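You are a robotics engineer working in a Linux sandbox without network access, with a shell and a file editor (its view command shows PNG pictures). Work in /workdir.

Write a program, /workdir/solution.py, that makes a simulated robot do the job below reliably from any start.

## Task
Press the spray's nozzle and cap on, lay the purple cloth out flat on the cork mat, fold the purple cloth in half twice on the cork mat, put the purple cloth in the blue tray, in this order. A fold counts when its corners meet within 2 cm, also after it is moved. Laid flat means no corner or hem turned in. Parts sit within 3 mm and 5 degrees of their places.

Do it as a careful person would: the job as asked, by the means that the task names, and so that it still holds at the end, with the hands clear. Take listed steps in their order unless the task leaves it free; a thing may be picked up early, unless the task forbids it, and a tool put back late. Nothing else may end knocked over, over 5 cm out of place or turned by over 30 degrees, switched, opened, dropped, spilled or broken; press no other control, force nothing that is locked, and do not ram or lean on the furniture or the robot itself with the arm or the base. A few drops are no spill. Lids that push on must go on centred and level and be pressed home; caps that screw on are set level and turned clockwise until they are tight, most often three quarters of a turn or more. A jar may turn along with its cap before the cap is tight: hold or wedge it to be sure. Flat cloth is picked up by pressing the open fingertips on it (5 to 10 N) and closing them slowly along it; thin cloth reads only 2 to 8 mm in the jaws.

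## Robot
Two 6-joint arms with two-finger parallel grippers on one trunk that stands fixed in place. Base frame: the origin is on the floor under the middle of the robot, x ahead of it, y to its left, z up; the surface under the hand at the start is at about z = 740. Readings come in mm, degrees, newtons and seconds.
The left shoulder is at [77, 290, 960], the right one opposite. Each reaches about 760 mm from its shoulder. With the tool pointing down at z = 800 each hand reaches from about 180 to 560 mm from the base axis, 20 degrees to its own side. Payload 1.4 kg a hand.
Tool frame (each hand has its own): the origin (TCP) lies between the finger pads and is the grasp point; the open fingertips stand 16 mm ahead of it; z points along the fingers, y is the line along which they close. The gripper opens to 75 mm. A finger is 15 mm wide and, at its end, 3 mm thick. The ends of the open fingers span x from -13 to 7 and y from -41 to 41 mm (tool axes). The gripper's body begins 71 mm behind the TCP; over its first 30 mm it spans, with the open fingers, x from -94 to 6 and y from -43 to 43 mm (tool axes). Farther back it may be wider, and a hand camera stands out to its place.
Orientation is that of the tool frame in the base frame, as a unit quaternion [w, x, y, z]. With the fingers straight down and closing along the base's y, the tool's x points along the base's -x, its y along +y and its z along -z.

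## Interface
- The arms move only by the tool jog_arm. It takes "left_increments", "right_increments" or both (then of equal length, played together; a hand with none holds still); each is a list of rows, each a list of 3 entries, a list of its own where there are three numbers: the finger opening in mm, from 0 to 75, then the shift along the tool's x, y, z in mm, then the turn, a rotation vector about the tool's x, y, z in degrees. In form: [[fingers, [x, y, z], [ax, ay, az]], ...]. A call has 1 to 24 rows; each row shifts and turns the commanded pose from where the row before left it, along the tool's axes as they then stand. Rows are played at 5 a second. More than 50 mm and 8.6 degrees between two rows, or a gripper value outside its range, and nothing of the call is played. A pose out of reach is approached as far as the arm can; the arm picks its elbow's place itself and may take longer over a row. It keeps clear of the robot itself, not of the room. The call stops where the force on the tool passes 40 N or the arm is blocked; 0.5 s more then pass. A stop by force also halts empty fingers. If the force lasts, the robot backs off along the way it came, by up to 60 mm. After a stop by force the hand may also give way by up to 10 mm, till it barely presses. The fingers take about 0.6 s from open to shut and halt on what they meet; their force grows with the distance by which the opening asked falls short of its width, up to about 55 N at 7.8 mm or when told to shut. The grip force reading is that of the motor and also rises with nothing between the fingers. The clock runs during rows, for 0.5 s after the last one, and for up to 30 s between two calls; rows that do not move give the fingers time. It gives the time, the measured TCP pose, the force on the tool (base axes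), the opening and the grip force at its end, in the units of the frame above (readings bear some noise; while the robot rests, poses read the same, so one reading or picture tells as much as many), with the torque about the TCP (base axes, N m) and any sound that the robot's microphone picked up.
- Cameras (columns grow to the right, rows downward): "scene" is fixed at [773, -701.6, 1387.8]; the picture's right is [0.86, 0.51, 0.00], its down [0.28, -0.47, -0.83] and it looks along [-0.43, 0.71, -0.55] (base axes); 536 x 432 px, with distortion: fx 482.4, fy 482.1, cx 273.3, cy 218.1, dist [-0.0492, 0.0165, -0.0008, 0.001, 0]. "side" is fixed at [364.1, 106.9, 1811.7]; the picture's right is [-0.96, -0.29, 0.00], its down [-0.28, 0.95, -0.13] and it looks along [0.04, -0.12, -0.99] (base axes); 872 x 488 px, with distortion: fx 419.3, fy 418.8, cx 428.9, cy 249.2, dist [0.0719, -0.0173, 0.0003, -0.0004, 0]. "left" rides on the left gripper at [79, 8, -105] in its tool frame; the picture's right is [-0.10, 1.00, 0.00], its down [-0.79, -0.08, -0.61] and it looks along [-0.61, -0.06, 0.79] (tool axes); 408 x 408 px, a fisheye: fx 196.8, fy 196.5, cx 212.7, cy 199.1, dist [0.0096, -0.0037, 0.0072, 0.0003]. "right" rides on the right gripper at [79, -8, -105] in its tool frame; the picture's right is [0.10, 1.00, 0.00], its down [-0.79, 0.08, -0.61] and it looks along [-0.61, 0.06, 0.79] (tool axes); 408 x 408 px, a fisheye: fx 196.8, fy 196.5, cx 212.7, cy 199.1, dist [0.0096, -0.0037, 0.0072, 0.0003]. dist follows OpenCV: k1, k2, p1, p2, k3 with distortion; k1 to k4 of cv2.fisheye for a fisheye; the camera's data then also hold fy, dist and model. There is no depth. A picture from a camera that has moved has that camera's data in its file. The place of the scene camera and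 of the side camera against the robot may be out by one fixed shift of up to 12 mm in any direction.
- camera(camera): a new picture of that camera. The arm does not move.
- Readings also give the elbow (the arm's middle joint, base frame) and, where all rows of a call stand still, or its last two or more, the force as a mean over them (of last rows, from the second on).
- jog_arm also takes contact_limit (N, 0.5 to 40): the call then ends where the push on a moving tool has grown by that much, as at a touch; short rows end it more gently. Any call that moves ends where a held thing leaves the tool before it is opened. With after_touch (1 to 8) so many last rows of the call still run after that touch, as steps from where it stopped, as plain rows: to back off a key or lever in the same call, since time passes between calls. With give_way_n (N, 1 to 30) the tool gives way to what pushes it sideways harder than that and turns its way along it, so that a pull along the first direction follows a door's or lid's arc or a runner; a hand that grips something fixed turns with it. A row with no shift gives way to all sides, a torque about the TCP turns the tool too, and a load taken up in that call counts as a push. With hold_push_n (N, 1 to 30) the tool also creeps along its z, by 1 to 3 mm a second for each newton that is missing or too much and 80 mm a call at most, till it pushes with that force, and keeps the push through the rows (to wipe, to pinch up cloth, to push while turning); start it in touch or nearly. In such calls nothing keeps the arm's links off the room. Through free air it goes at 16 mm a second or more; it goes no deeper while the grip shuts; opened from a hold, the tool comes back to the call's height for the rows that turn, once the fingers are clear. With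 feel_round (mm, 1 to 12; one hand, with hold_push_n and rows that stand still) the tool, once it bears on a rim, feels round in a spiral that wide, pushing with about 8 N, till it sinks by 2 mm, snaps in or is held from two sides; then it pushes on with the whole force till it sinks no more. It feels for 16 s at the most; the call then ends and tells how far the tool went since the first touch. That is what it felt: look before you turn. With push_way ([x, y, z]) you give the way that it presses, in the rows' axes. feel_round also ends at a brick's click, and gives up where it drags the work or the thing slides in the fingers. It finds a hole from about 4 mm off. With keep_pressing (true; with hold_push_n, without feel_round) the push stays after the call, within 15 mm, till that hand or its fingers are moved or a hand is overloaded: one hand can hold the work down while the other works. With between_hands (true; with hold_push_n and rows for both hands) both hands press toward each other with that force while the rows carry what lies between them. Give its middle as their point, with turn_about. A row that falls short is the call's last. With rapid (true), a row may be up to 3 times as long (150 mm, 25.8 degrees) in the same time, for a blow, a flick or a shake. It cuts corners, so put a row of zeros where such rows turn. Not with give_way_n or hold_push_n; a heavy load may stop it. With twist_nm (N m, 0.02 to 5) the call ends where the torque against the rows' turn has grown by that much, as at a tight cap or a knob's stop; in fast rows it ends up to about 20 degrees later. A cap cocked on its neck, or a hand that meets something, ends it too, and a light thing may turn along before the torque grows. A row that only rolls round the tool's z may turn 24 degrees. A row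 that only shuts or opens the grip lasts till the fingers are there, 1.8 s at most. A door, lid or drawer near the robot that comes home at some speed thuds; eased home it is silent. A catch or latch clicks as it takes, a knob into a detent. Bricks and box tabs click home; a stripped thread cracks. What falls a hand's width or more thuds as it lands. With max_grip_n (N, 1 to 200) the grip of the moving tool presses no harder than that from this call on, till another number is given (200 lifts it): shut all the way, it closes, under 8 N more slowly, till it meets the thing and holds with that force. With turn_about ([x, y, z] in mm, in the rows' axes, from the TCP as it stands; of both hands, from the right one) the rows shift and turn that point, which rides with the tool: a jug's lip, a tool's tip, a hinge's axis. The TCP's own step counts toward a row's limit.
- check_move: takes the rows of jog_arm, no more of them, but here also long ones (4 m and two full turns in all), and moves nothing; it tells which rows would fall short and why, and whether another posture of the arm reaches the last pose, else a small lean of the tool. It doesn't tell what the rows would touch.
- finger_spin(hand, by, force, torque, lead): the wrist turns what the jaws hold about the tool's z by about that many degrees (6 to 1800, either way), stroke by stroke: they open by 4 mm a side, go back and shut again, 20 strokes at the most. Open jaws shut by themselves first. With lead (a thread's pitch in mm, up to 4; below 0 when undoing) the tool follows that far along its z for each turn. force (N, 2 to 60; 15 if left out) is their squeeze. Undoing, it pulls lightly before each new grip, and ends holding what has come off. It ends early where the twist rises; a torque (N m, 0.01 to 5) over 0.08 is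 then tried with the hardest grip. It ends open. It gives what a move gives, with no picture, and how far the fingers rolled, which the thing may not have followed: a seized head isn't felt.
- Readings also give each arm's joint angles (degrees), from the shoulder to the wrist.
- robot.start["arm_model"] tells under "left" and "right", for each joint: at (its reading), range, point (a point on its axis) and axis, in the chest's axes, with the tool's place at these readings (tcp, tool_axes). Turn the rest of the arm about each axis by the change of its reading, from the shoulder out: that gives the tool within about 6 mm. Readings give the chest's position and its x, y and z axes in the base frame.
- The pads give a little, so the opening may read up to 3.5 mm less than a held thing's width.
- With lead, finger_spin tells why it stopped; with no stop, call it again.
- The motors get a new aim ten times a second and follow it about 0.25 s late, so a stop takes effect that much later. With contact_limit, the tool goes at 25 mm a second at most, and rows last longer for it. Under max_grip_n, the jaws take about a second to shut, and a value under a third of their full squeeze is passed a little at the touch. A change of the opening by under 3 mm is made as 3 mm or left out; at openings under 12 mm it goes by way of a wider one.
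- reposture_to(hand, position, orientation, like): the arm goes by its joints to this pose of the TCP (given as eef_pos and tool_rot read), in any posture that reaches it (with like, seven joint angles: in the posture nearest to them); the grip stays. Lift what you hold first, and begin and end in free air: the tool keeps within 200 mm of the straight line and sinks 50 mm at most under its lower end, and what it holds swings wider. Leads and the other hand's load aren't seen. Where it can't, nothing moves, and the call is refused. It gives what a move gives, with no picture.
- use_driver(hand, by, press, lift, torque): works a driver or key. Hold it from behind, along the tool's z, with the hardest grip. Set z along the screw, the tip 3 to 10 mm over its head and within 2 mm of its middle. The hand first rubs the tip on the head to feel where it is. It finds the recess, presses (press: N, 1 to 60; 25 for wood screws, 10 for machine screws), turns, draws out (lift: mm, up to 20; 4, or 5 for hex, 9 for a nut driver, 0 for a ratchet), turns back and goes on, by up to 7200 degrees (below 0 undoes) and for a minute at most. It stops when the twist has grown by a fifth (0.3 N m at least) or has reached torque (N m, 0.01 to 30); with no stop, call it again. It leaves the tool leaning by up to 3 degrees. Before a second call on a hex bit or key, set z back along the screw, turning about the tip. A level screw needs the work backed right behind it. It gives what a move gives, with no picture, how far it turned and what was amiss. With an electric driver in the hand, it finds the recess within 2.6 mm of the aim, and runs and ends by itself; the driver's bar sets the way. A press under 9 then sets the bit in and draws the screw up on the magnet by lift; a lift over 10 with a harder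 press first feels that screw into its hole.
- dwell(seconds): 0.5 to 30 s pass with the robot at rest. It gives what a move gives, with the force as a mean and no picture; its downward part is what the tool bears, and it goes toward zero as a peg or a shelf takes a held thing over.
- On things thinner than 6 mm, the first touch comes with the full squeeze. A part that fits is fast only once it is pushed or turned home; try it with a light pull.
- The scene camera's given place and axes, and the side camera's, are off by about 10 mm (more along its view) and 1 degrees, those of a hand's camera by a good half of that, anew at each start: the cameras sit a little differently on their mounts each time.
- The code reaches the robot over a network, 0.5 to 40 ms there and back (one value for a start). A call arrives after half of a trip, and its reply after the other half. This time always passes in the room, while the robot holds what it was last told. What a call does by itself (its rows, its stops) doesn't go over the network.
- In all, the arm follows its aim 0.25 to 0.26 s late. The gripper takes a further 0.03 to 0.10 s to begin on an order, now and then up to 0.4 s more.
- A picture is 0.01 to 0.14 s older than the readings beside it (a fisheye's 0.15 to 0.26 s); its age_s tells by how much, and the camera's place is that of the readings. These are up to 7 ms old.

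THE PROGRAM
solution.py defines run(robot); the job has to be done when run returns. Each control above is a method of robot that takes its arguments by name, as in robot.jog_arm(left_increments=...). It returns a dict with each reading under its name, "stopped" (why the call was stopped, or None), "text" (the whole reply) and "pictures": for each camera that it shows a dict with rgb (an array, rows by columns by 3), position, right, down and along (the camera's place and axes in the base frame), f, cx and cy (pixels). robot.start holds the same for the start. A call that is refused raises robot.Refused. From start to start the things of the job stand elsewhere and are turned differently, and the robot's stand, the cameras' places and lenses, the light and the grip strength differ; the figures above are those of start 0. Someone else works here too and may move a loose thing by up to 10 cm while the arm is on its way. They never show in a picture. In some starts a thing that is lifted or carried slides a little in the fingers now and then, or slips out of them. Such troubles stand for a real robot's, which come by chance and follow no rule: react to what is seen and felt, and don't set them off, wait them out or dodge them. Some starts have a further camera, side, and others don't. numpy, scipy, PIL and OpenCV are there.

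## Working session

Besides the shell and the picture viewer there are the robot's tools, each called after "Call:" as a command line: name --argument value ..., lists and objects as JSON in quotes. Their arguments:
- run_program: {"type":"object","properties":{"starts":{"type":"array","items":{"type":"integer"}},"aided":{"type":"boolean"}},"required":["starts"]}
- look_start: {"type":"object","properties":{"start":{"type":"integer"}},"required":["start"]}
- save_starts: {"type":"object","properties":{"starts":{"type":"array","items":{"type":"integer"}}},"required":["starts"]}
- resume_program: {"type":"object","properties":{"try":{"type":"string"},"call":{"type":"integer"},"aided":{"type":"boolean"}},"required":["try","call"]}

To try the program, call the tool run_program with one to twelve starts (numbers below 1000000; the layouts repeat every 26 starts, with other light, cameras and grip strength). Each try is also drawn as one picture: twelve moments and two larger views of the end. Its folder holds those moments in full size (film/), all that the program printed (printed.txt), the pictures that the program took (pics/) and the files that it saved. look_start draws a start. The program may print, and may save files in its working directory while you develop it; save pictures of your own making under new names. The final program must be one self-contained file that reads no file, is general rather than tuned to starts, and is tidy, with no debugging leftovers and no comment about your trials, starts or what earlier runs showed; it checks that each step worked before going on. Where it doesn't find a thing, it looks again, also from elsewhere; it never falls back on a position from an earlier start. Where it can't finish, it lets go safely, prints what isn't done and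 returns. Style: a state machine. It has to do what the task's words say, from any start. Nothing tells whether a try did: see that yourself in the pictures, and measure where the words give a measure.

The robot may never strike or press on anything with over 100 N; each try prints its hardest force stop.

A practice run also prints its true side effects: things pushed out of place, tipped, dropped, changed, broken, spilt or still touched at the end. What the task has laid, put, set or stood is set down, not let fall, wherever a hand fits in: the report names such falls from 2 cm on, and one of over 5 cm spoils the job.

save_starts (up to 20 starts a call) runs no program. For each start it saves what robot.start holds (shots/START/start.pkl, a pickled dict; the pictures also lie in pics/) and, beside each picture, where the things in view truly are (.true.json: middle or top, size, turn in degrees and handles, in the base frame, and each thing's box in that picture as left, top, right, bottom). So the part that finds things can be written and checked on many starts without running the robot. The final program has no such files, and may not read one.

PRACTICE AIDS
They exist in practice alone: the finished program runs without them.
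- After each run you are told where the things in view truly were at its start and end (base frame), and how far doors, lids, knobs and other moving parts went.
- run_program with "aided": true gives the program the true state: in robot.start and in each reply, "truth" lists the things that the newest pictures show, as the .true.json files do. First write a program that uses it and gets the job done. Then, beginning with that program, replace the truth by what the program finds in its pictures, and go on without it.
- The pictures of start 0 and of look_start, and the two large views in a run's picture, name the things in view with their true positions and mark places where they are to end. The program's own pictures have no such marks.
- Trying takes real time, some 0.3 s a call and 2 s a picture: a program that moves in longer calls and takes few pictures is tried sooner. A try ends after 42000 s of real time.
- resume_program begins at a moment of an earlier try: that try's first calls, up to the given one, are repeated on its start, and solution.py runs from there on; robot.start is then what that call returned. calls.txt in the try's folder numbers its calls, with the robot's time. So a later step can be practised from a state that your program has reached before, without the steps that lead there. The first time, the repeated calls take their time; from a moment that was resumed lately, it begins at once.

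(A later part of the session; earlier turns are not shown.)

```bash
cd /workdir && cat src/cloth.py
```

```text
# ---------------------------------------------------------------- handling the cloth

SHUT = 1.2


def outline_in(views, plan, z=MAT_Z + 2.0):
    """The outline of the largest patch of cloth that views show, or None."""
    round_brush = cv2.getStructuringElement(cv2.MORPH_ELLIPSE, (9, 9))
    patches = blobs(cv2.morphologyEx(cloth_map(views, plan, z).astype(np.uint8), cv2.MORPH_CLOSE, round_brush), 4000)
    return Outline(patches[0], plan, views) if patches else None


def survey(rig, aside=0.0):
    """The cloth's outline, seen from above by both hands' cameras, which follow it if it lies off the mat's middle."""
    centre = rig.mat.centre
    plan = TopMap(centre - [260.0, 400.0, 0.0], centre + [340.0, 520.0, 0.0])
    for otherwise in (150.0, -70.0, 0.0):
        poses = {arm: (vec(min(centre[0] - 90.0, 410.0), centre[1] + arm.kin.sign * 150.0 + aside, 1010.0),
                       tool_axes(aside / 6.0 - arm.kin.sign * 25.0, 22.0)) for arm in rig.arms}
        glide(rig, poses, {arm: [OPEN] for arm in rig.arms})
        found = outline_in([arm.look() for arm in rig.arms], plan)
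        better = otherwise if found is None else np.clip(found.centre[1] - centre[1], -70.0, 150.0)
        if found is not None and abs(better - aside) < 120.0:
            return found
        aside = better
    raise Failed("the cloth is not to be seen")


def pinch_postures(spots):
    """Postures for the hands at spots, and their cost. A spot is a point for the fingertips and a direction for the jaws."""
    costs = {arm: 0.3 * np.abs(wrap(2.0 * (YAWS + 90.0 - heading(jaws)))) / 2.0 + 0.15 * np.abs(wrap(YAWS - outward(arm, tip)))
             + 0.7 * np.abs(TILTS - 10.0) + np.maximum(TILTS - 30.0, 0.0) + 1000.0 * (arm.rig.tray.beside(tip) < 30.0)
             for arm, (tip, jaws) in spots.items()}
    return best_postures({arm: spot[0] for arm, spot in spots.items()}, dict.fromkeys(spots, POSTURES), costs, (0.0, 70.0))


def hover(rig, seen, tips, postures):
    """Bring the hands over spots of the cloth and check that it still lies as it was seen. Returns the hands' views."""
    goals = {arm: tip_pose(tips[arm] + UP * 115.0, postures[arm]) if arm in tips else home(arm)
             for arm in rig.arms if arm not in holding(rig)}
    glide(rig, goals)
    rig.play({arm: path(arm.aimed, tip_pose(tips[arm] + UP * 70.0, postures[arm])) for arm in tips})
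    views = {}
    for arm, tip in tips.items():
        if norm(tip_of(arm.pose) - tip - UP * 70.0) > 25.0:
            raise Failed(f"the {arm.side} hand did not get over the cloth")
        view = views[arm] = arm.look()
        view.origin, view.axes = arm.model.camera(arm.q)
        near = (norm(seen.plan.xy - tip[:2]) < 70.0) & (ndimage.distance_transform_edt(seen.mask) > 8.0)
        missing = np.mean(seen.plan.of(view, bare(view.image), MAT_Z + 2.0)[near] > 0.5)
        log('   hover', arm.side, yt(postures[arm]), round(float(missing), 2))
        if missing > 0.15:
            raise Failed("the cloth is not where it was seen")
    return views


def slip_row(stopped):
    """The row in which a call ended because cloth slid off a pad, or 0. While the jaws close, that does no harm."""
    match = re.search(r"row (\d+).*left the tool", stopped or "")
    return int(match[1]) if match else 0


def stroke(rig, shifts, openings, push):
    """Hand by hand, press the fingertips down and move the fingers from one opening to another while the hand shifts."""
    for arm, shift in shifts.items():
        shares = np.r_[np.zeros(9), np.linspace(0.0, 1.0, 8), 1.0]
        while len(shares) > 1:
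            point, axes = arm.aimed
            poses = [(point + shift * (share - shares[0]), axes) if share > last else None for last, share in zip(shares, shares[1:])]
            stopped = arm.play(poses, np.interp(shares[1:], (0.0, 1.0), openings),
                               hold_push_n=push, push_way=(arm.axes.T @ -UP).tolist(), max_grip_n=200.0)
            shares = shares[slip_row(stopped) or len(shares):]


def lower(rig, tips, postures, opening, height=12.0, rounds=1):
    """Bring the open fingertips to a height over spots, placed so that they land on them under a push."""
    goals = {arm: tip_pose(tips[arm] - 7.0 * at_height(postures[arm][:, 2], 0.0) + UP * height, postures[arm]) for arm in tips}
    rig.play({arm: path(arm.aimed, goals[arm], 15.0) + [None] for arm in tips}, dict.fromkeys(tips, [opening]))
    for _ in range(rounds):
        settle(rig, goals)


def pinch(rig, tips, postures, opening, shifts=None):
    """Pinch the cloth up at spots. A hand that gets nothing tries once more, pressing harder."""
    lower(rig, tips, postures, opening)
    stroke(rig, shifts or dict.fromkeys(tips, np.zeros(3)), (opening, SHUT), 7.0)
    log('   pinch', [(arm.side[0], (tip_of(arm.pose) - tips[arm]).round(1).tolist(), arm.width, arm.force[2]) for arm in tips])
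    for arm in set(tips) - set(holding(rig)):
        rise(rig, [arm], UP * 12.0)
        lower(rig, {arm: at_height(tip_of(arm.pose), MAT_Z)}, postures, opening)
        stroke(rig, {arm: np.zeros(3)}, (opening, SHUT), 10.0)
        log('   repinch', arm.side, arm.width)
    check_grip(rig, list(tips), opening)


def check_grip(rig, arms, opening):
    if set(holding(rig)) != set(arms):
        release(rig, arms, opening)
        raise Failed("the fingers did not get the cloth")


def settle(rig, goals):
    """Work off what the soft joints have left of a move."""
    fixes = {arm: (arm.aimed[0] + 0.85 * (point - arm.point), from_rotvec(0.7 * to_rotvec(axes @ arm.axes.T)) @ arm.aimed[1])
             for arm, (point, axes) in goals.items()}
    rig.play({arm: [fix, None] for arm, fix in fixes.items()})


def rise(rig, arms, by=UP * 70.0):
    rig.play({arm: path(arm.pose, (arm.point + by, arm.axes), 12.0) for arm in arms})


def release(rig, arms, opening=40.0):
    rig.play(dict.fromkeys(arms, [None] * 4), dict.fromkeys(arms, np.linspace(SHUT, opening, 5)[1:]))
    rise(rig, arms)


def holding(rig):
    return [arm for arm in rig.arms if arm.grip == SHUT and 0.9 < arm.width < 14.0]


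def waypoints(stages, step=60.0):
    """Points at most a step apart on the straight ways between stages, without the first."""
    points = []
    for a, b in zip(stages, stages[1:]):
        count = int(np.ceil(max(np.abs(b - a).max(), 1.0) / step))
        points += [a + (b - a) * k / count for k in range(1, count + 1)]
    return points


def carry(rig, ways, wishes, step=22.0):
    """Lead the cloth along ways, and check that it stays in the hands."""
    poses, cost = plan_carry({arm: arm.aimed for arm in ways}, ways, wishes, step)
    if cost > 1000.0:
        raise Failed("the hands cannot follow the way that the cloth has to go")
    stopped = rig.play(poses)
    if stopped or set(holding(rig)) != set(ways):
        raise Failed(f"the cloth was not carried all the way ({stopped or 'it left the fingers'})")


def work_place(rig):
    """Where the flat cloth's middle is to lie: all on the mat, as handy as may be, and with room between it and the bottle."""
    x, y, _ = rig.posts["bottle"][0]
    beside = min(abs(x - strip_edge(rig) + 14.0), abs(x - rig.mat.centre[0] + 110.0))
    least = y + 128.0 + np.sqrt(max(145.0 ** 2 - beside ** 2, 95.0 ** 2))
    return rig.mat.centre + np.clip(vec(450.0, max(least, 2.0), MAT_Z) - rig.mat.centre, [-16.0, 0.0, 0.0], [16.0, 25.0, 0.0])


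def strip_edge(rig):
    """How far ahead the once folded cloth's loose edges are to lie."""
    return max(rig.mat.centre[0] - 30.0, 430.0)


def drape(rig, arm):
    """Let the cloth hang from one hand and draw it across the mat, so that its lowest corner trails."""
    tip, side = tip_of(arm.aimed), arm.kin.sign
    middle = vec(min(rig.mat.centre[0], 470.0), *rig.mat.centre[1:])
    way = waypoints([tip, at_height(tip, max(tip[2], MAT_Z + 120.0)), middle + vec(0.0, side * 290.0, 340.0),
                     middle + vec(0.0, side * -50.0, 40.0), middle + vec(0.0, side * -130.0, 16.0)])
    carry(rig, {arm: way}, {arm: [tool_axes(side * -45.0, 15.0)] * len(way)}, 26.0)
    release(rig, [arm])


def fetch(rig, seen, corners, depth=24.0):
    """Take the first of some corners that a hand reaches well, and drape the cloth from it."""
    options = []
    for rank, corner in enumerate(corners):
        tip = corner.point + unit(corner.inward + unit(seen.centre - corner.point)) * depth
        for arm in rig.arms:
            postures, cost = pinch_postures({arm: (tip, np.cross(UP, corner.inward))})
            options.append((cost + 40.0 * rank + 60.0 * (arm is rig.right), arm, tip, postures))
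    cost, arm, tip, postures = min(options, key=lambda option: option[0])
    if cost > 1000.0:
        raise Failed("the cloth is out of reach")
    hover(rig, seen, {arm: tip}, postures)
    pinch(rig, {arm: tip}, postures, 52.0)
    drape(rig, arm)


class Span:
    """Both hands holding the cloth. A stage is the middle between them, their line's turn from the y axis and their distance."""

    def __init__(self, rig):
        self.rig = rig
        self.first = self.stage()
        self.axes = {arm: rot(2, -self.first[3]) @ arm.axes for arm in rig.arms}

    def stage(self):
        left, right = (tip_of(arm.aimed) for arm in self.rig.arms)
        return np.r_[(left + right) / 2.0, wrap(heading(left - right) - 90.0), norm((left - right)[:2])]

    def go(self, stages, step=22.0, lean=0.0):
        """Go through stages, leaning the hands about their line by the end."""
        scale = vec(1.0, 1.0, 1.0, 3.0, 1.0)
        way = [stage / scale for stage in waypoints([stage * scale for stage in [self.stage()] + stages])]
        leans = np.linspace(0.0, lean, len(way) + 1)[1:]
        ways = {arm: [w[:3] + arm.kin.sign * w[4] / 2.0 * along(90.0 + w[3]) for w in way] for arm in self.axes}
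        wishes = {arm: [rot(2, w[3]) @ rot(1, -more) @ axes for w, more in zip(way, leans)] for arm, axes in self.axes.items()}
        carry(self.rig, ways, wishes, step)

    def tension(self):
        left, right = self.rig.arms
        return float((right.force - left.force) @ unit(left.point - right.point)) / 2.0

    def stretch(self, most):
        """Draw the hands apart till the cloth is taut. Returns their distance."""
        stage, slack = self.stage(), None
        for _ in range(20):
            if stage[4] > most:
                break
            step = 4.0 if slack is not None and self.tension() > slack + 1.0 else 8.0
            out = along(90.0 + stage[3]) * step / 2.0
            self.rig.play({arm: [(arm.aimed[0] + arm.kin.sign * out, arm.aimed[1]), None, None] for arm in self.axes}, exact=True)
            stage = self.stage()
            slack = min(self.tension(), 1.5) if slack is None else slack
            if self.tension() > slack + 2.5:
                break
        log('   tension', round(self.tension(), 1), round(norm(tip_of(self.rig.left.pose) - tip_of(self.rig.right.pose))), round(stage[4]))
        return stage[4] + PAR['ease']


def hem_cost(seen, first, second):
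    """How little the outline from one corner to another looks like a whole hem with clean corners."""
    chord = second.point - first.point
    stretch = seen.stretch(first.index, first.index + (second.index - first.index) % len(seen.points))
    bend = np.abs(np.cross(stretch - first.point, unit(chord))[:, 2]).max()
    length = 0.5 * max(SIDE - 6.0 - norm(chord), 0.0) + 1.5 * max(norm(chord) - SIDE - 6.0, 0.0)
    return length + 0.6 * bend + sum(0.3 * max(90.0 - c.angle, 0.0) + 0.6 * max(c.angle - 92.0, 0.0) for c in (first, second))


def grip_spot(corner, depth):
    return corner.point + corner.inward * depth, np.cross(UP, corner.inward)


def edge_holds(rig, ends, turn, toward):
    """Holds at two corners: on the edge between them if the cloth is to be laid toward the robot, else on the edges beside it."""
    holds = {}
    for arm, corner in zip(rig.arms, ends):
        side, other = sorted(corner.sides, key=lambda side: side @ along(turn + 90.0) * arm.kin.sign, reverse=not toward)
        inset = 14.0 + PAR['depth0'] * np.tan(np.radians(np.clip(90.0 - corner.angle, 0.0, 35.0)))
        holds[arm] = Hold(corner.point, unit(other - (other @ side) * side), side, PAR['depth0'], inset, turn)
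    return holds


def choose_grips(rig, seen, corners, last, depth, by_edges):
    """The two corners to spread the cloth from, other than those held last: spots, postures and, if edges can be raked, holds."""
    pairs = [(hem_cost(seen, a, b) + PAR['again'] * all(any(norm((c.point - p)[:2]) < 65.0 for p in last) for c in (a, b)), a, b)
             for a in corners for b in corners if norm(a.point - b.point) > 150.0]
    options = []
    for unlike, *pair in sorted(pairs, key=lambda pair: pair[0])[:5]:
        for ends in (pair, pair[::-1]):
            turn = wrap(heading(ends[0].point - ends[1].point) - 90.0)
            if abs(turn) > 115.0:
                continue
            toward = (seen.centre - ends[0].point) @ along(turn) > 0.0
            spots = {arm: grip_spot(corner, depth) for arm, corner in zip(rig.arms, ends)}
            ways = [({arm: spot[0] for arm, spot in spots.items()}, *pinch_postures(spots), None)]
            if by_edges:
                holds = edge_holds(rig, ends, turn, toward)
                ways.append((*rake_postures(holds), holds))
            for tips, postures, cost, holds in ways:
                if cost < 1000.0:
                    pinched = (12.0 + 25.0 * (seen.area > 0.8)) * by_edges + 6.0 * toward
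                    options.append((unlike + 0.06 * cost + 0.1 * abs(turn) + pinched * (holds is None), unlike, tips, postures, holds))
    return min(options, key=lambda option: option[0])[1:] if options else None


def spread(rig, seen):
    """Hang the cloth taut between both hands and lay it on the mat, the held edge leading.

    Returns the way along x that it was laid, and whether the jaws could be levelled at the end."""
    def stage(x, z):
        return vec(x, place[1], MAT_Z + z, 0.0, width)

    span, place = Span(rig), work_place(rig)
    first = span.first
    way = -np.sign((seen.centre - first[:3]) @ along(first[3]))
    end = place[0] + way * 112.0
    start = np.clip(end - way * 390.0, 240.0, 710.0)
    width = first[4]
    span.go([first + vec(0.0, 0.0, 110.0, 0.0, 0.0), stage(np.clip(first[0], 380.0, 500.0), 320.0)], 30.0)
    width = span.stretch(330.0)
    span.go([stage(start, 315.0)], 30.0)
    spy('hang')
    level = max(abs(end - start) - 275.0, 71.0)
    span.go([stage(start + way * 70.0, 240.0), stage(start + way * level, 240.0)] + [stage(end - way * back, z) for back, z in PAR['prof']])
    tips = {arm: tip_of(arm.aimed) for arm in rig.arms}
    costs = {arm: angle_between(POSTURES, span.axes[arm]) + angle_between(POSTURES, arm.axes)
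             + strain(arm, *tip_pose(tip, halfway(POSTURES, arm.axes)), spare=-5.0) for arm, tip in tips.items()}
    postures, cost = best_postures(tips, dict.fromkeys(tips, POSTURES), costs)
    log('   laid', way, first[3], first[4], width, [(yt(span.axes[a]), ytl(a.axes), yt(postures[a])) for a in tips], round(cost))
    if cost < 1000.0:
        rig.play({arm: path(arm.aimed, tip_pose(tip, postures[arm])) for arm, tip in tips.items()})
    spy('laid')
    return way, cost < 1000.0


def spread_by_edges(rig, seen, holds):
    """Spread the cloth from two raked corners. Returns where they end."""
    take(rig, seen, holds)
    signs = {arm: -np.sign(arm.axes[:, 1] @ hold.way) for arm, hold in holds.items()}
    spread(rig, seen)
    ends = [tip_of(arm.pose) for arm in holds]
    let_fall(rig, {arm: unit(at_height(arm.axes[:, 1], 0.0)) * sign for arm, sign in signs.items()}, *PAR['fall0'])
    return ends


def spread_by_pinches(rig, seen, tips, postures, opening):
    """Spread the cloth from two pinched corners, and smooth the pinches out. Returns where they end."""
    def gathered(axes, line):
        return 0.5 * opening * abs(axes[:, 1] @ line) * line

    hover(rig, seen, tips, postures)
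    line = unit(tips[rig.left] - tips[rig.right])
    pinch(rig, tips, postures, opening, {arm: -arm.kin.sign * gathered(postures[arm], line) - UP for arm in tips})
    way, level = spread(rig, seen)
    if not level:
        release(rig, rig.arms)
        return []
    stroke(rig, {arm: arm.kin.sign * gathered(arm.axes, along(90.0)) + way * gathered(arm.axes, along(0.0)) for arm in tips}, (SHUT, opening), 4.0)
    ends = [tip_of(arm.pose) for arm in tips]
    rise(rig, rig.arms)
    return ends
```

```bash
cd /workdir && cat src/arm.py src/clothsee.py
```

```text
# ---------------------------------------------------------------- arms

class Failed(Exception):
    """A step did not work; the message says what was seen or felt."""


class GiveUp(Exception):
    """The job cannot be finished; the message says why."""


def path(start, end, step=30.0, turn=7.0):
    """Evenly spaced poses on the straight way from one pose to another, without the first."""
    spin = to_rotvec(start[1].T @ end[1])
    count = int(np.ceil(max(1.0, norm(end[0] - start[0]) / step, norm(spin) / turn)))
    return [(start[0] + (end[0] - start[0]) * k / count, start[1] @ from_rotvec(spin * k / count))
            for k in range(1, count + 1)]


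class Arm:
    """One arm. Its point and axes are the true pose of the tool, as far as the model knows it."""

    LINK_GIVE = vec(0.04, 0.04, 0.05, 0.5, 0.7, 0.7)
    MOTOR_GIVE = vec(0.15, 0.125, 0.125, 1.8, 2.2, 2.5)

    def __init__(self, rig, side, start):
        self.rig, self.side = rig, side
        self.kin = Kinematics(start["arm_model"][side], start["chest position"])
        self.read(start)
        camera = View(start["pictures"][side])
        point, axes = self.aim = self.kin.forward(self.q)
        self.model = TrueArm(self.kin, (axes.T @ (camera.origin - point), axes.T @ camera.axes))
        self.grip = min(self.width, OPEN)
        self.held, self.unloaded = None, []

    def read(self, reply):
        angles = np.delete(np.array(reply[self.side + "_joint angles"], float), 2)
        self.q = self.kin.inverse(np.array(reply[self.side + "_eef_pos"], float), self.kin.forward(angles)[1])
        if np.abs(self.q - angles).max() > 1.0:
            self.q = angles
        self.width = reply[self.side + "_grip_width"]
        self.force = np.array(reply.get(self.side + "_mean force") or reply[self.side + "_ft_force"], float)

    @property
    def pose(self):
        return self.model.tool(self.q)

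    @property
    def point(self):
        return self.pose[0]

    @property
    def axes(self):
        return self.pose[1]

    @property
    def aimed(self):
        """The true pose that the motors are told to hold."""
        return self.model.tool(self.kin.inverse(*self.aim))

    def resync(self, lost, exact=False):
        """Keep the notion of the commanded pose near the measured one: stops and limits change it."""
        point, axes = self.kin.forward(self.q)
        miss, turn = point - self.aim[0], to_rotvec(self.aim[1].T @ axes)
        share = 1.0 if lost else 0.0 if exact else 1.0 if norm(miss) > 20.0 or norm(turn) > 6.0 else 0.15
        self.aim = self.aim[0] + share * miss, self.aim[1] @ from_rotvec(share * turn)

    def margin(self, point, axes):
        return self.kin.margin(self.model.joints(point, axes))

    def rows(self, poses, grips):
        """Rows that take the commanded pose through true poses, and the commanded pose after each."""
        rows, aims = [], [self.aim]
        for pose, grip in zip(poses, grips):
            point, axes = aims[-1]
            goal = aims[-1] if pose is None else self.kin.forward(self.model.joints(*pose))
            shift, turn = axes.T @ (goal[0] - point), to_rotvec(axes.T @ goal[1])
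            shift, turn = shift / max(1.0, norm(shift) / 49.0), turn / max(1.0, norm(turn) / 8.5)
            rows.append([float(np.clip(grip, 0.0, OPEN)), shift.tolist(), turn.tolist()])
            aims.append((point + axes @ shift, axes @ from_rotvec(turn)))
        return rows, aims[1:]

    def play(self, poses, grips=None, **options):
        return self.rig.play({self: poses}, None if grips is None else {self: grips}, **options)

    def move(self, point, axes=None, step=30.0, grip=None, **options):
        start = self.aimed
        poses = path(start, (np.asarray(point, float), start[1] if axes is None else axes), step)
        return self.play(poses, None if grip is None else [grip] * len(poses), **options)

    def shift(self, by, **options):
        return self.move(self.aimed[0] + by, **options)

    def sink(self, goal, axes, most=3.0, step=2.5, onward=False):
        """Go straight down to a point in short steps, or till the push passes most (N), gives way or something snaps.

        Under a push the soft joints would swing the tool aside, so the command leads against that.
        It starts in free air unless it goes onward from a touch. Returns the push, the height and whether it snapped."""
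        self.unloaded = self.unloaded if onward else []
        point, push, peak, snapped = self.point, 3.0 * onward, 0.0, False
        for _ in range(70):
            give = vec(0.0, 0.0, -np.clip(point[2] - goal[2], 0.5, step), 0.0, 0.0, 0.0)
            if push:
                give = self.kin.deflection(self.q, self.LINK_GIVE + self.MOTOR_GIVE)
                give *= -min(3.0, 4.0 / give[2])
            lean = to_rotvec(axes @ self.axes.T) - self.kin.deflection(self.q, self.LINK_GIVE)[3:] * push
            lean *= 0.25 * (norm(lean) > 1.5)
            aside = at_height(goal - point, 0.0) * (0.8 if push else 0.45)
            aimed = self.aimed
            stopped = self.play([(aimed[0] + give[:3] + aside, from_rotvec(give[3:] + lean) @ aimed[1]), None, None], exact=True)
            recent = self.unloaded[-8:] or [self.force[2]]
            push = self.force[2] - np.median(recent)
            if push < np.clip(np.ptp(recent) + 1.5, 3.0, 6.0):
                self.unloaded.append(self.force[2])
                push = 0.0
            point = self.point + self.kin.deflection(self.q, self.LINK_GIVE)[:3] * push
            peak, snapped = max(peak, push), "snap" in str(self.rig.reply.get("heard"))
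            log('      sink', round(push, 1), point - goal, self.force, snapped)
            if snapped or stopped or push > most or peak > max(push + 6.0, 9.0) or point[2] < goal[2] + 0.4:
                break
            if push and norm((point - goal)[:2]) > 7.0:
                break
        return push, point[2], snapped

    def fingers(self, opening, rows=1, **options):
        openings = np.linspace(min(self.width, OPEN), opening, rows + 1)[1:]
        return self.play([None] * rows, openings, **options)

    def glimpse(self):
        """The hand camera's view, placed by the arm's model alone: best for seeing things against the hand."""
        self.play([None] * 2)
        view = View(self.rig.picture(self.side))
        view.origin, view.axes = self.model.camera(self.q)
        return view

    def look(self):
        """The hand camera's view, placed by the mat. A view from a new posture also refines the model."""
        view = self.glimpse()
        if all(np.abs(pose[0] - self.q).max() > 5.0 for pose in self.model.poses):
            self.model.learn(view, self.q, self.width, self.rig.mat)
        view.origin, view.axes = self.model.camera(self.q)
        self.rig.mat.locate(view, (0.25, 1.5))
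        return view


class Rig:
    """The robot: both arms and the fixed cameras."""

    def __init__(self, robot):
        self.robot = robot
        self.left, self.right = self.arms = [Arm(self, side, robot.start) for side in ("left", "right")]
        self.fixed = {name: None for name in ("scene", "side") if name in robot.start["pictures"]}
        self.mat = self.tray = None
        self.posts = {}

    def picture(self, name):
        return self.robot.camera(camera=name)["pictures"][name]

    def look(self, name):
        """A fixed camera's view, placed by the mat the first time that it shows the mat well."""
        view = View(self.picture(name))
        if self.fixed[name] is not None:
            view.origin, view.axes = self.fixed[name]
        elif self.mat.locate(view, (1.0, 15.0)) is not None:
            self.fixed[name] = view.origin, view.axes
        view.placed = self.fixed[name] is not None
        return view

    def play(self, poses, grips=None, exact=False, **options):
        """Play poses (None: stay) and openings for one arm or both. Returns why it stopped, if it did."""
        grips = grips or {}
        count = max(len(p) for p in poses.values())
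        plans = {}
        for arm, way in poses.items():
            openings = list(grips.get(arm, [arm.grip]))
            plans[arm] = arm.rows(list(way) + [None] * (count - len(way)), openings + openings[-1:] * count)
        for first in range(0, count, 24):
            rows = {arm.side + "_increments": plan[0][first:first + 24] for arm, plan in plans.items()}
            self.reply = self.robot.jog_arm(**rows, **options)
            for arm in self.arms:
                arm.read(self.reply)
            for arm, (played, aims) in plans.items():
                last = min(first + 24, count) - 1
                arm.grip, arm.aim = played[last][0], aims[last]
                arm.resync(bool(self.reply["stopped"]) or "hold_push_n" in options, exact)
            if self.reply["stopped"]:
                return self.reply["stopped"]
        return None


# ---------------------------------------------------------------- seeing the cloth

SIDE = 297.0


def purple(image):
    """How purple each pixel is, from 0 to 1."""
    red, green, blue = np.moveaxis(image / (image.sum(-1, keepdims=True) + 0.08), -1, 0)
    return np.clip(np.minimum((red + blue) / 2.0 - green, 3.0 * (np.minimum(red, blue) - green)) / 0.075, 0.0, 1.0)


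def bare(image):
    """How surely each pixel shows the bench, the mat or the tray, from 0 to 1."""
    return (1.0 - purple(image)) * ((image.max(-1) > 0.55) | (image[..., 0] > 1.5 * image[..., 2] + 0.05))


class TopMap:
    """A plan of the bench at 1 mm a cell; rows run along x and columns along y."""

    def __init__(self, low, high):
        self.low = np.asarray(low, float)[:2]
        x, y = np.meshgrid(np.arange(low[0], high[0]), np.arange(low[1], high[1]), indexing="ij")
        self.xy = np.stack([x, y], -1)

    def of(self, view, image, z):
        return view.sample(image, np.dstack([self.xy, np.full(self.xy.shape[:2], z)]))


def cloth_map(views, plan, z=MAT_Z + 2.0):
    """Cells that some view shows purple and none shows as bare bench, mat or tray."""
    cloth, ground = (np.max([plan.of(view, kind(view.image), z) for view in views], axis=0) for kind in (purple, bare))
    return (cloth > 0.5) & (ground < 0.5)


class Outline:
    """The cloth's outline on the bench, as points 1 mm apart, with its convex corners."""

    def __init__(self, mask, plan, views):
        self.mask, self.plan, self.views = mask, plan, views
        contour = max(cv2.findContours(mask.astype(np.uint8), cv2.RETR_EXTERNAL, cv2.CHAIN_APPROX_NONE)[0], key=len)
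        points = ndimage.gaussian_filter1d(contour[:, 0, ::-1] + plan.low, 1.5, axis=0, mode="wrap")
        points = np.vstack([points, points[:1]])
        length = np.concatenate([[0.0], np.cumsum(norm(np.diff(points, axis=0)))])
        steps = np.arange(0.0, length[-1], 1.0)
        self.points = np.column_stack([np.interp(steps, length, column) for column in points.T] + [0 * steps + MAT_Z])
        self.area = cv2.contourArea(contour) / SIDE ** 2
        self.centre = at_height(plan.xy[mask].mean(0), MAT_Z)
        if self.turning(20).sum() < 0:
            self.points = self.points[::-1]
        turning = self.turning(22)
        peaks = (turning == ndimage.maximum_filter1d(turning, 41, mode="wrap")) & (turning > 28.0)
        self.corners = [Corner(self, index) for index in np.flatnonzero(peaks)]

    def turning(self, reach):
        ahead = np.roll(self.points, -reach, 0) - self.points
        return wrap(heading(ahead) - heading(np.roll(ahead, reach, 0)))

    def stretch(self, first, last):
        return self.points[np.arange(first, last) % len(self.points)]


class Corner:
    """A convex corner of the outline: its point, its inner angle and the direction into the cloth."""

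    def __init__(self, outline, index):
        self.index = index
        self.point = outline.points[index]
        back, ahead = outline.stretch(index - 40, index - 8)[::-1], outline.stretch(index + 8, index + 40)
        self.sides = [unit(side[16:].mean(0) - side[:16].mean(0)) for side in (back, ahead)]
        self.angle = np.degrees(np.arccos(np.clip(self.sides[0] @ self.sides[1], -1.0, 1.0)))
        self.inward = unit(unit(back.mean(0) - self.point) + unit(ahead.mean(0) - self.point))


class Quad:
    """Four straight lines fitted to an outline. The corners run anticlockwise."""

    def __init__(self, outline):
        points = outline.points
        box = np.pad(cv2.boxPoints(cv2.minAreaRect(points[:, :2].astype(np.float32))), [(0, 0), (0, 1)], constant_values=MAT_Z)
        corners = box[np.argsort(heading(box - box.mean(0)))].astype(float)
        for _ in range(4):
            ways = np.roll(corners, -1, 0) - corners
            share = ((points[:, None] - corners) * ways).sum(-1) / norm(ways) ** 2
            off = np.cross(points[:, None] - corners, unit(ways))[..., 2]
            lines = []
            for k in range(4):
                near = (np.abs(off).argmin(1) == k) & (np.abs(share[:, k] - 0.5) < 0.42)
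                slope, shift = np.polyfit(share[near, k], off[near, k], 1) if near.sum() > 20 else (0.0, 0.0)
                out = np.cross(unit(ways[k]), UP)
                lines.append((corners[k] + shift * out, ways[k] + slope * out))
            corners = np.array([p + u * np.cross(q - p, v)[2] / np.cross(u, v)[2] for (p, u), (q, v) in zip(lines[-1:] + lines, lines)])
        self.corners, self.centre = corners, corners.mean(0)
        self.ways = np.roll(corners, -1, 0) - corners
        self.sides = norm(self.ways)
        self.gaps = norm(points[:, None] - corners).min(0)
        self.wobble = np.abs(off).min(1).max()


class Tray:
    """The blue tray: a square with a low rim."""

    HALF, FLOOR, RIM = 108.0, 744.0, 770.0

    def __init__(self, centre, yaw):
        self.centre, self.axes = at_height(centre, self.FLOOR), rot(2, yaw)

    @classmethod
    def find(cls, views, mat):
        """The tray, if the views together show all of it."""
        plan = TopMap(mat.centre - [250.0, 100.0, 0.0], mat.centre + [480.0, 620.0, 0.0])
        mask = np.zeros(plan.xy.shape[:2], bool)
        for view in views:
            red, green, blue = np.moveaxis(view.image / (view.image.sum(-1, keepdims=True) + 0.1), -1, 0)
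            shown = ((green - red > 0.05) & (blue - green > 0.06)).astype(np.float32)
            mask |= (plan.of(view, shown, cls.FLOOR) > 0.5) & (plan.of(view, shown, cls.RIM) > 0.5)
        patches = blobs(mask, 5000)
        if not patches:
            return None
        centre, sides, yaw = cv2.minAreaRect(plan.xy[patches[0]].astype(np.float32))
        log('   tray', np.array(centre) - mat.centre[:2], np.array(sides), yaw)
        return cls(centre, (yaw + 45.0) % 90.0 - 45.0) if np.abs(np.array(sides) - 2.0 * cls.HALF).max() < 22.0 else None

    def local(self, points):
        return ((points - self.centre) @ self.axes)[..., :2]

    def beside(self, points):
        """How far points lie from the rim, seen from above."""
        return np.abs(np.abs(self.local(points)).max(-1) - self.HALF)
```

```bash
cd /workdir && cat src/plan.py src/spray.py
```

```text
# ---------------------------------------------------------------- choosing postures

PAD = vec(2.0, 0.0, 16.0)
HAND_BALLS = np.array([[-14, 20, -25, 14], [-40, 22, -55, 20], [-76, 34, -90, 22], [-20, 34, -90, 22],
                       [-26, 72, -118, 18], [-66, 58, -118, 18]], float)
HAND_BALLS = np.vstack([HAND_BALLS, HAND_BALLS * [1, -1, 1, 1],
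                        [[-44, 0, -150, 48], [-52, 0, -200, 64], [40, 0, -135, 14], [80, 0, -104, 22]]])
BALL_RADII = np.concatenate([HAND_BALLS[:, 3], [40.0, 36.0, 36.0, 36.0, 50.0, 62.0]])
ARM_RADII = BALL_RADII + np.concatenate([np.zeros(len(HAND_BALLS)), [34.0, 22.0, 8.0, 0.0, 0.0, 0.0]])
CHEST_X, CHEST_TOP = 165.0, 960.0
# Room round the mat that is not the job's (low and high corner): wall, parts board, repair stand, leaflet.
KEEP_OUT = np.array([[[-900, 510, 0], [900, 900, 2000]], [[-85, -500, 0], [135, -328, 757]],
                     [[-85, -900, 0], [135, -500, 782]], [[162, -900, 0], [360, -353, 1005]]], float)
YAWS, TILTS = (grid.ravel() for grid in np.meshgrid(np.arange(-180.0, 180.0, 7.5), np.arange(-20.0, 76.0, 5.0)))
POSTURES = tool_axes(YAWS, TILTS)
EASINGS = np.array([from_rotvec([x, y, 0.0]) @ rot(2, z) for x in range(-70, 71, 10) for y in range(-70, 71, 10)
                    for z in (-90, -65, -45, -30, -15, 0, 15, 30, 45, 65, 90) if np.hypot(x, y) < 75.0])


def angle_between(a, b):
    return np.degrees(np.arccos(np.clip(((a * b).sum((-1, -2)) - 1.0) / 2.0, -1.0, 1.0)))


def halfway(a, b):
    """The postures midway between others."""
    left, _, right = np.linalg.svd(a + b)
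    return left @ right


def lowest_tip(axes):
    """How far the fingertips reach below the TCP."""
    return -axes[..., 2, 2] * 16.0 + np.maximum(-axes[..., 2, 0] * 7.0, axes[..., 2, 0] * 13.0)


def tip_pose(tip, axes, pad=PAD):
    """The pose that puts a spot of the pads over a point and the fingertips' lowest corner at its height."""
    point = tip - axes @ pad
    point[..., 2] = tip[..., 2] + lowest_tip(axes)
    return point, axes


def tip_of(pose):
    return at_height(pose[0] + pose[1] @ PAD, pose[0][2] - lowest_tip(pose[1]))


def balls(arm, point, axes):
    """Centres of balls that cover the hand and the forearm."""
    _, elbow, wrist, hand = arm.kin.chain(arm.kin.inverse(point, axes))[:4]
    links = [elbow + (wrist - elbow) * share for share in (0.0, 0.25, 0.5, 0.75, 1.0)] + [(wrist + hand) / 2]
    return np.concatenate([point[..., None, :] + HAND_BALLS[:, :3] @ np.swapaxes(axes, -1, -2), np.stack(links, -2)], -2)


def gap(first, second):
    """The least distance between two sets of balls."""
    squares = (first ** 2).sum(-1)[..., None] + (second ** 2).sum(-1)[..., None, :] - 2.0 * first @ np.swapaxes(second, -1, -2)
    return (np.sqrt(np.abs(squares)) - ARM_RADII[:, None] - ARM_RADII).min((-1, -2))


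def headroom(centres, rig, posts=None):
    """The least distance of balls from the bench, the chest, the room kept out of, the tray's rim and upright posts."""
    x, y, z = np.moveaxis(centres, -1, 0)
    chest = np.hypot(np.maximum(x - CHEST_X, 0.0), np.maximum(z - CHEST_TOP, 0.0))
    room = np.minimum(z - TABLE_Z, chest)
    local = np.concatenate([rig.mat.local(centres), z[..., None]], -1)
    for low, high in KEEP_OUT:
        room = np.minimum(room, norm(np.maximum(np.maximum(low - local, local - high), 0.0)))
    if rig.tray is not None:
        room = np.minimum(room, np.hypot(np.maximum(rig.tray.beside(centres) - 3.0, 0.0), np.maximum(z - Tray.RIM, 0.0)))
    for place, radius, top in (rig.posts if posts is None else posts).values():
        beside = np.maximum(norm(centres[..., :2] - place[:2]) - radius, 0.0)
        room = np.minimum(room, np.hypot(beside, np.maximum(z - top, 0.0)))
    return (room - BALL_RADII).min(-1)


def strain(arm, point, axes, lifts=(0.0,), spare=3.0, posts=None):
    """A cost for what poses lack of reach and room, also when lifted; 1000 or more if they cannot be taken."""
    cost = 0.0
    for lift in lifts:
        margin = arm.margin(point + UP * lift, axes)
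        room = headroom(balls(arm, point + UP * lift, axes), arm.rig, posts)
        cost = cost + 1000.0 * (margin < spare) + 4.0 * np.maximum(8.0 - margin, 0.0)
        cost = cost + 1000.0 * (room < 2.0) + 2.0 * np.maximum(12.0 - room, 0.0)
    return cost


def best_postures(tips, options, costs, lifts=(0.0,)):
    """The cheapest of each arm's options for its fingertips' spot that keep the arms apart, and the cost of them all."""
    arms = list(tips)
    costs = [costs[arm] + strain(arm, *tip_pose(tips[arm], options[arm]), lifts) for arm in arms]
    order = [np.argsort(cost)[:150] for cost in costs]
    if len(arms) == 1:
        return {arms[0]: options[arms[0]][order[0][0]]}, costs[0].min()
    first, second = (balls(arm, *tip_pose(tips[arm], options[arm][best])) for arm, best in zip(arms, order))
    apart = gap(first[:, None], second[None])
    total = costs[0][order[0]][:, None] + costs[1][order[1]] + 1000.0 * (apart < 30.0) + 4.0 * np.maximum(60.0 - apart, 0.0)
    picks = np.unravel_index(total.argmin(), total.shape)
    return {arm: options[arm][best[pick]] for arm, best, pick in zip(arms, order, picks)}, total.min()


def home(arm):
    """A pose at the arm's own side, clear of the work."""
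    return vec(300.0, 290.0 * arm.kin.sign, 1030.0), tool_axes(0.0, 5.0)


def joint_ways(ends, step=35.0):
    """Poses for each arm between two sets of joint angles, in equal numbers of rows, kept from dipping to the bench."""
    for count in range(1, 200):
        ways = {arm: arm.model.tool(a + (b - a) * np.linspace(0, 1, count + 1)[:, None]) for arm, (a, b) in ends.items()}
        if all(norm(np.diff(points, axis=0)).max() < step and angle_between(axes[1:], axes[:-1]).max() < 7.5
               for points, axes in ways.values()):
            break
    for points, _ in ways.values():
        points[:, 2] = np.maximum(points[:, 2], min(points[0, 2], points[-1, 2], MAT_Z + 110.0))
    return ways


def glide(rig, goals, grips=None):
    """Move hands through free air by their joints, by the shortest route that keeps them clear."""
    now = {arm: arm.kin.inverse(*arm.aim) for arm in rig.arms}
    end = {arm: arm.model.joints(*goals[arm]) if arm in goals else now[arm] for arm in rig.arms}
    rest = {arm: arm.model.joints(*home(arm)) for arm in rig.arms}
    stops = {arm: [(now[arm], now[arm]), (end[arm], end[arm]), (now[arm], end[arm])]
             + [(rest[arm], rest[arm]), (rest[arm], end[arm]), (now[arm], rest[arm])] * (arm in goals) for arm in rig.arms}
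    routes = [[now, end]] + [[now, *({rig.left: a, rig.right: b} for a, b in zip(left, right)), end]
                             for left in stops[rig.left] for right in stops[rig.right]]
    best = None
    for route in sorted(routes, key=lambda r: sum(max(np.abs(a[arm] - b[arm]).max() for arm in a) for a, b in zip(r, r[1:]))):
        legs = [joint_ways({arm: (a[arm], b[arm]) for arm in a}) for a, b in zip(route, route[1:])
                if any(a[arm] is not b[arm] for arm in a)]
        if not legs:
            return None
        ways = {arm: [np.concatenate([leg[arm][k][1:] for leg in legs]) for k in (0, 1)] for arm in rig.arms}
        covers = [balls(arm, *ways[arm]) for arm in rig.arms]
        room = np.min([gap(*covers) - 35.0] + [headroom(cover, rig) for arm, cover in zip(rig.arms, covers) if arm in goals], 0)
        lack = min(15.0, room[0], room[-1]) - 1.0 - room.min()
        if best is None or lack < best[0]:
            best = lack, ways
        if lack <= 0.0:
            break
    if best[0] > 15.0:
        raise Failed("there is no clear way for the arms")
    return rig.play({arm: list(zip(*best[1][arm])) for arm in goals}, grips)


def plan_carry(starts, ways, wishes, step=22.0):
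    """Poses that lead fingertips along ways together, each hand as near as it can be to the axes wished for, and their cost."""
    last, poses, worst = starts, {arm: [] for arm in ways}, 0.0
    for k in range(len(next(iter(ways.values())))):
        tips = {arm: way[k] for arm, way in ways.items()}
        options = {arm: EASINGS @ wishes[arm][k] for arm in ways}
        costs = {arm: angle_between(EASINGS, np.eye(3)) + angle_between(options[arm], last[arm][1]) ** 2 / 60.0 for arm in ways}
        postures, cost = best_postures(tips, options, costs)
        goals, worst = {arm: tip_pose(tips[arm], postures[arm]) for arm in ways}, max(worst, cost)
        count = max(len(path(last[arm], goals[arm], step)) for arm in ways)
        for arm in ways:
            start, spin = tip_of(last[arm]), to_rotvec(last[arm][1].T @ postures[arm])
            poses[arm] += [tip_pose(start + (tips[arm] - start) * share, last[arm][1] @ from_rotvec(spin * share))
                           for share in np.arange(1, count + 1) / count]
        last = goals
    return poses, worst


# ---------------------------------------------------------------- handling the spray's parts

HOLD = vec(2.0, 0.0, 9.0)
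FINE_YAWS, FINE_TILTS = (grid.ravel() for grid in np.meshgrid(np.arange(-180.0, 180.0, 5.0), np.arange(-50.0, 58.0, 2.5)))
FINE = tool_axes(FINE_YAWS, FINE_TILTS)


def outward(arm, point):
    return heading(point - arm.kin.base)


def clash(posts, points, clear):
    """Whether points come near a post."""
    hit = np.zeros(points.shape[:-1], bool)
    for place, radius, top in posts.values():
        hit |= (norm((points - place)[..., :2]) < radius + clear) & (points[..., 2] < top + 3.0)
    return hit


def other_posts(rig, part):
    return {name: post for name, post in rig.posts.items() if name != part.name}


def peek(arm, point, yaw, distance=170.0):
    """A close view of a point, as near as may be along a heading, past the bottle."""
    origin = arm.model.camera_mount()[0]
    options = []
    for more in (0.0, 50.0, 110.0, 180.0):
        points = point - POSTURES @ (origin + (distance + more) * vec(-0.36, 0.0, 0.93))
        cost = np.abs(wrap(YAWS - yaw)) + np.abs(TILTS - 25.0) + 0.25 * more + strain(arm, points, POSTURES, (0.0, -25.0))
        sight = point + (points + POSTURES @ origin - point) * np.linspace(0.1, 0.9, 9)[:, None, None]
        for place, radius, top in arm.rig.posts.values():
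            if norm((place - point)[:2]) > radius:
                cost += 150.0 * ((norm((sight - place)[..., :2]) < radius + 16.0) & (sight[..., 2] < top + 10.0)).any(0)
        cost += 1000.0 * ((points[:, 2] - lowest_tip(POSTURES) < 820.0) | clash(arm.rig.posts, points - UP * 50.0, 35.0))
        options.append((cost.min(), points[cost.argmin()], POSTURES[cost.argmin()]))
    cost, *pose = min(options, key=lambda option: option[0])
    if cost > 1000.0:
        raise Failed("the hand cannot get a close view")
    glide(arm.rig, {arm: pose})
    return arm.look()


def close_in(arm, part, goal, axes, opening=None):
    """Come straight down to a pose that goes with a part, placing the part against the hand on the way."""
    glide(arm.rig, {arm: (goal() + UP * 70.0, axes)}, None if opening is None else {arm: [opening]})
    for height in (70.0, 30.0, 0.0):
        if height < 70.0:
            arm.move(goal() + UP * height, axes, step=15.0)
        view = arm.look()
        view.origin, view.axes = arm.model.camera(arm.q)
        steep = unit(view.origin - part.centre)[2] > 0.55 or height == 70.0
        fitted = type(part)(part.centre, part.axis).fit([view], (2.5, 1.0, 0.3, 0.1), np.eye(3)[:2] if steep else [axes[:, 1], UP])
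        log('      close', part.name, fitted.centre, round(fitted.agreement(view), 2), steep)
        if fitted.agreement(view) > part.least:
            part.centre, part.axis = fitted.centre, fitted.axis
        elif not height:
            raise Failed(f"the {part.name} is not where it was seen")
    return view


def across_sight(arm, part, view):
    """Two directions across a view's line of sight to a part."""
    return [arm.axes[:, 1], np.cross(arm.axes[:, 1], unit(part.centre - view.origin))]


def grasp_poses(arm, part, axes):
    """Poses that straddle a part, and what each costs. At the end of the arm's reach they take its near end."""
    tip = at_height(part.centre, part.centre[2] - part.height + (part.hold if part.upright else 3.0))
    others = other_posts(arm.rig, part)
    middle = tip_pose(tip, axes, HOLD)[0]
    points = np.array([middle, middle + 2.0 * UP - along(outward(arm, tip)) * (3.0 if part.upright else 0.3 * part.length)])
    cost = strain(arm, points, np.array([axes, axes]), (0.0, 30.0), -2.0, others) + [[0.0], [120.0]]
    cost += 3.0 * np.maximum(np.degrees(np.arcsin(axes[:, 2, 0])) - 30.0, 0.0)
    for side in (-1.0, 1.0):
        for spot in (vec(3.0, side * (part.radius + 10.0), 14.0), vec(-3.0, side * (part.radius + 14.0), -5.0)):
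            cost += 300.0 * clash(others, points + axes @ spot, 8.0)
    return points[cost.argmin(0), np.arange(len(axes))], cost.min(0)


def grasp(arm, part, axes):
    """Close the fingers on a part and lift it. The arm then knows the part's place in the tool's frame."""
    def goal():
        return grasp_poses(arm, part, axes[None])[0][0]

    endwise = abs(part.axis @ axes[:, 1])
    opening = 2.0 * part.radius + 16.0 + (part.length - part.radius) * endwise
    close_in(arm, part, lambda: goal() + UP * (part.height + 14.0), axes, opening)
    del arm.rig.posts[part.name]
    height = arm.sink(goal(), axes, 4.0, 3.0)[1]
    view = arm.glimpse()
    part.fit([view], (0.4, 0.1), across_sight(arm, part, view))
    log('   grasp', part.centre, round(part.agreement(view), 2), arm.point - goal())
    if height > goal()[2] + 7.0 or part.agreement(view) < 0.25:
        raise Failed(f"the fingers did not come down round the {part.name}")
    for again in (True, True, False):
        arm.fingers(0.0, 4, max_grip_n=part.grip)
        view = arm.glimpse()
        if abs(arm.width + 1.5 - (part.length if endwise > 0.7 else 2.0 * part.radius)) > 4.0:
            raise Failed(f"the fingers missed the {part.name}")
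        part.centre = part.centre + ((arm.point - part.centre) @ arm.axes[:, 1]) * arm.axes[:, 1]
        part.fit([view], (0.6, 0.3, 0.1), across_sight(arm, part, view)[1:])
        miss = at_height(goal() - arm.point, 0.0)
        log('   edge', miss @ axes[:, 0])
        if not again or miss @ axes[:, 0] < 3.0:
            break
        # At the pads' edge the part would spring out under a push: take it again.
        arm.fingers(opening, 3)
        arm.shift(miss + UP * 2.0)
        arm.sink(at_height(goal(), height), axes, 4.0)
    arm.held = type(part)(arm.axes.T @ (part.centre - arm.point), arm.axes.T @ part.axis)
    arm.held.clear = part.agreement(view)
    log('   closed', arm.width, round(part.agreement(view), 2), arm.held.centre)
    arm.shift(UP * 60.0, step=15.0)


def follow_slide(arm, view):
    """Note how far the held part has slid down in the fingers. Returns whether it still sits straight in them."""
    held = arm.held
    if arm.width < 2.0 * held.radius - 5.0:
        arm.held = None
        raise Failed(f"the {held.name} slipped out of the fingers")
    part = type(held)(arm.point + arm.axes @ held.centre, arm.axes @ held.axis).fit([view], (1.5, 0.5, 0.1), [UP])
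    log('      slid', arm.axes.T @ (part.centre - arm.point) - held.centre, round(part.agreement(view), 2))
    held.centre = arm.axes.T @ (part.centre - arm.point)
    return part.agreement(view) > 0.6 * held.clear


def free_spot(rig, part):
    """A handy spot for a part on the mat's right half, clear of the other parts."""
    others = other_posts(rig, part)
    spots = rig.mat.centre + np.array([(x, y, 0.0) for x in np.arange(-140.0, 141.0, 20.0) for y in np.arange(-150.0, 1.0, 25.0)])
    return spots[(norm(spots[:, :2] - [390.0, -160.0]) + 500.0 * clash(others, spots, 110.0)
                  + 500.0 * clash(others, spots, 50.0)).argmin()]


def set_down(arm, spot, axes):
    """Put the held part on a spot of the bench and draw the hand up."""
    height = type(arm.held)(spot, axes @ arm.held.axis).height
    over_bottle(arm, spot)
    glide(arm.rig, {arm: (spot + UP * (height + 45.0) - axes @ arm.held.centre, axes)})
    follow_slide(arm, arm.glimpse())
    goal = spot + UP * height - axes @ arm.held.centre
    arm.move(goal + UP * 14.0, axes, step=12.0)
    arm.sink(goal - UP * 8.0, axes, 3.0, 2.0)
    let_go(arm)


def put_aside(arm):
    """Stand the held part on a free spot, the same way up as it is held. Returns the spot."""
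    spot, turns = free_spot(arm.rig, arm.held), np.arange(-180.0, 180.0, 10.0)
    axes = rot(2, turns) @ arm.axes
    points = spot + UP * arm.held.length / 2 - axes @ arm.held.centre
    set_down(arm, spot, axes[(strain(arm, points, axes, (0.0, 50.0)) + 0.1 * np.abs(turns)).argmin()])
    return spot


def let_go(arm):
    arm.play([arm.pose] * 3, np.linspace(arm.width, min(arm.width + 20.0, OPEN), 4)[1:])
    arm.held = None
    arm.shift(UP * 50.0, step=12.0)


def turn_over(arm, part):
    """Take a part to a free spot and stand it on its open end, or else lay it so that it can be stood up next."""
    spot = free_spot(arm.rig, part)
    points, costs = grasp_poses(arm, part, FINE)
    askew = np.degrees(np.arcsin(np.abs(FINE[:, :, 1] @ part.axis).clip(0.0, 1.0)))
    costs = costs + np.minimum(askew, 110.0 - askew) * 4.0
    point = spot + UP * (part.length / 2 + 2.0)
    places = strain(arm, np.tile(point, (len(FINE), 1)), FINE, (0.0, 50.0), posts=other_posts(arm.rig, part))
    picks, puts = np.argsort(costs)[:300], np.flatnonzero(places < 1000.0)
    after = np.einsum("pij,gj->gpi", FINE[puts], part.axis @ FINE[picks])
    standing = np.degrees(np.arccos(np.clip(-after[..., 2], -1.0, 1.0))) * 15.0 + 2000.0 * (askew[picks, None] > 8.0)
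    lying = 400.0 + np.abs(after[..., 2]) * 2000.0 + np.abs(wrap(heading(after) - outward(arm, spot)))
    total = costs[picks, None] + places[puts] + np.minimum(standing, lying)
    pick, put = np.unravel_index(total.argmin(), total.shape)
    log('   turn', part.name, yt(FINE[picks[pick]]), yt(FINE[puts[put]]), total.min(), costs[picks[pick]], after[pick, put])
    if costs[picks[pick]] > 1000.0:
        raise Failed(f"the {part.name} is out of reach")
    grasp(arm, part, FINE[picks[pick]])
    set_down(arm, spot, FINE[puts[put]])
    return type(part)(spot + UP * 15.0, after[pick, put])


def over_bottle(arm, goal):
    """Lift the hand over the bottle's height if the bottle is near its way."""
    way = arm.point + np.linspace(0.0, 1.0, 20)[:, None] * at_height(goal - arm.point, 0.0)
    if clash(arm.rig.posts, way - UP * 50.0, 70.0).any():
        arm.move(at_height(arm.aimed[0], 925.0), step=20.0)


def pressing_costs(arm, bottle, height, axes):
    """Costs of postures for pushing down on the bottle with the fingertips at a height over its foot.

    The push should pass near the wrist's soft joints, the elbow be well bent and the camera see the label."""
    points = tip_pose(bottle.foot + UP * height, axes, HOLD)[0]
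    cost = strain(arm, points, axes, (0.0, 45.0), posts={"bottle": (bottle.centre, 22.0, bottle.foot[2] + 90.0)})
    _, _, wrist, hand = arm.kin.chain(arm.kin.inverse(points, axes))[:4]
    out = along(outward(arm, hand))
    cost += 0.5 * np.hypot(((points - wrist) * out).sum(-1), ((points - hand) * np.cross(UP, out)).sum(-1))
    cost += 2.0 * np.maximum(50.0 - arm.model.joints(points + UP * 25.0, axes)[:, 2], 0.0)
    cost += 2.0 * np.maximum(np.abs(wrap(heading(axes[:, :, 0]) - heading(bottle.front))) - 100.0, 0.0)
    return cost + 1000.0 * (axes[:, 2, 0] > 0.0)


def push_on(arm, bottle):
    """Centre the held part over the bottle and push it home, trying spots round about. Returns whether it went on."""
    def over(height):
        return bottle.foot + UP * (height + held.length / 2) - axes @ held.centre

    held = arm.held
    upright = np.abs(FINE @ held.axis + UP).max(1)
    axes = FINE[(pressing_costs(arm, bottle, held.seat + held.hold, FINE) + 3000.0 * upright).argmin()]
    axes = from_rotvec(np.degrees(np.cross(UP, axes @ held.axis))) @ axes
    log('   push', yt(axes), heading(bottle.front))
    over_bottle(arm, bottle.centre)
    view = close_in(arm, bottle, lambda: over(held.entry + 18.0), axes)
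    ahead, clear, way = unit(np.cross(axes[:, 1], UP)), bottle.agreement(view), 0.0
    for nudge in (0.0, 2.0, 3.5, -1.8, -3.5, 1.0):
        if not follow_slide(arm, view):
            return False
        goal = over(held.seat - 6.0) + ahead * nudge * way
        misalign(arm, held, bottle)
        _, touch, snapped = arm.sink(goal, axes, 3.5, 2.5)
        log('   touched', touch - over(held.entry)[2])
        # A touch that comes early means that the bottle is nearer to the camera than it seemed.
        way = way or np.sign(over(held.entry + 1.5)[2] - touch)
        if not snapped:
            push, height, snapped = arm.sink(goal, axes, 18.0, 2.0, onward=True)
        if not snapped and push > 14.0 and height < max(touch - 1.5, over(held.guided)[2]):
            push, height, snapped = arm.sink(goal, axes, 29.0, 2.0, onward=True)
        log('   pushed', nudge * way, arm.force[2], arm.point[2] - touch, arm.point[2] - over(held.seat)[2], snapped)
        st('pushed', held.name, 'bottle')
        if snapped:
            return True
        arm.play([arm.pose])
        arm.shift(UP * 16.0, step=6.0)
        if Bottle(bottle.centre + UP * 6.0).fit([arm.glimpse()], (2.5, 0.8), [UP]).centre[2] > bottle.centre[2] + 7.0:
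            log('   hangs')
            arm.sink(goal, axes, 30.0, 2.0)
            return True
        arm.move(over(held.entry + 24.0), axes, step=8.0)
        arm.sink(over(held.entry + 16.0), axes, 4.0, 3.0)
        view = arm.glimpse()
        if bottle.fit([view], (1.0, 0.3, 0.1)).agreement(view) < 0.5 * clear:
            raise Failed("the bottle has moved")
    return False


def press_home(arm, bottle, kind):
    """Press on a part that sits too high on the bottle with the shut fingertips."""
    def over(height):
        return tip_pose(bottle.foot + UP * (height + kind.length), axes, vec(4.0, 0.0, 15.0))[0]

    axes = FINE[pressing_costs(arm, bottle, kind.seat + kind.length, FINE).argmin()]
    close_in(arm, bottle, lambda: over(kind.entry + 16.0), axes, 0.0)
    arm.sink(over(kind.seat - 6.0), axes, 32.0, 2.0)
    arm.play([arm.pose])
    arm.shift(UP * 50.0, step=12.0)
```

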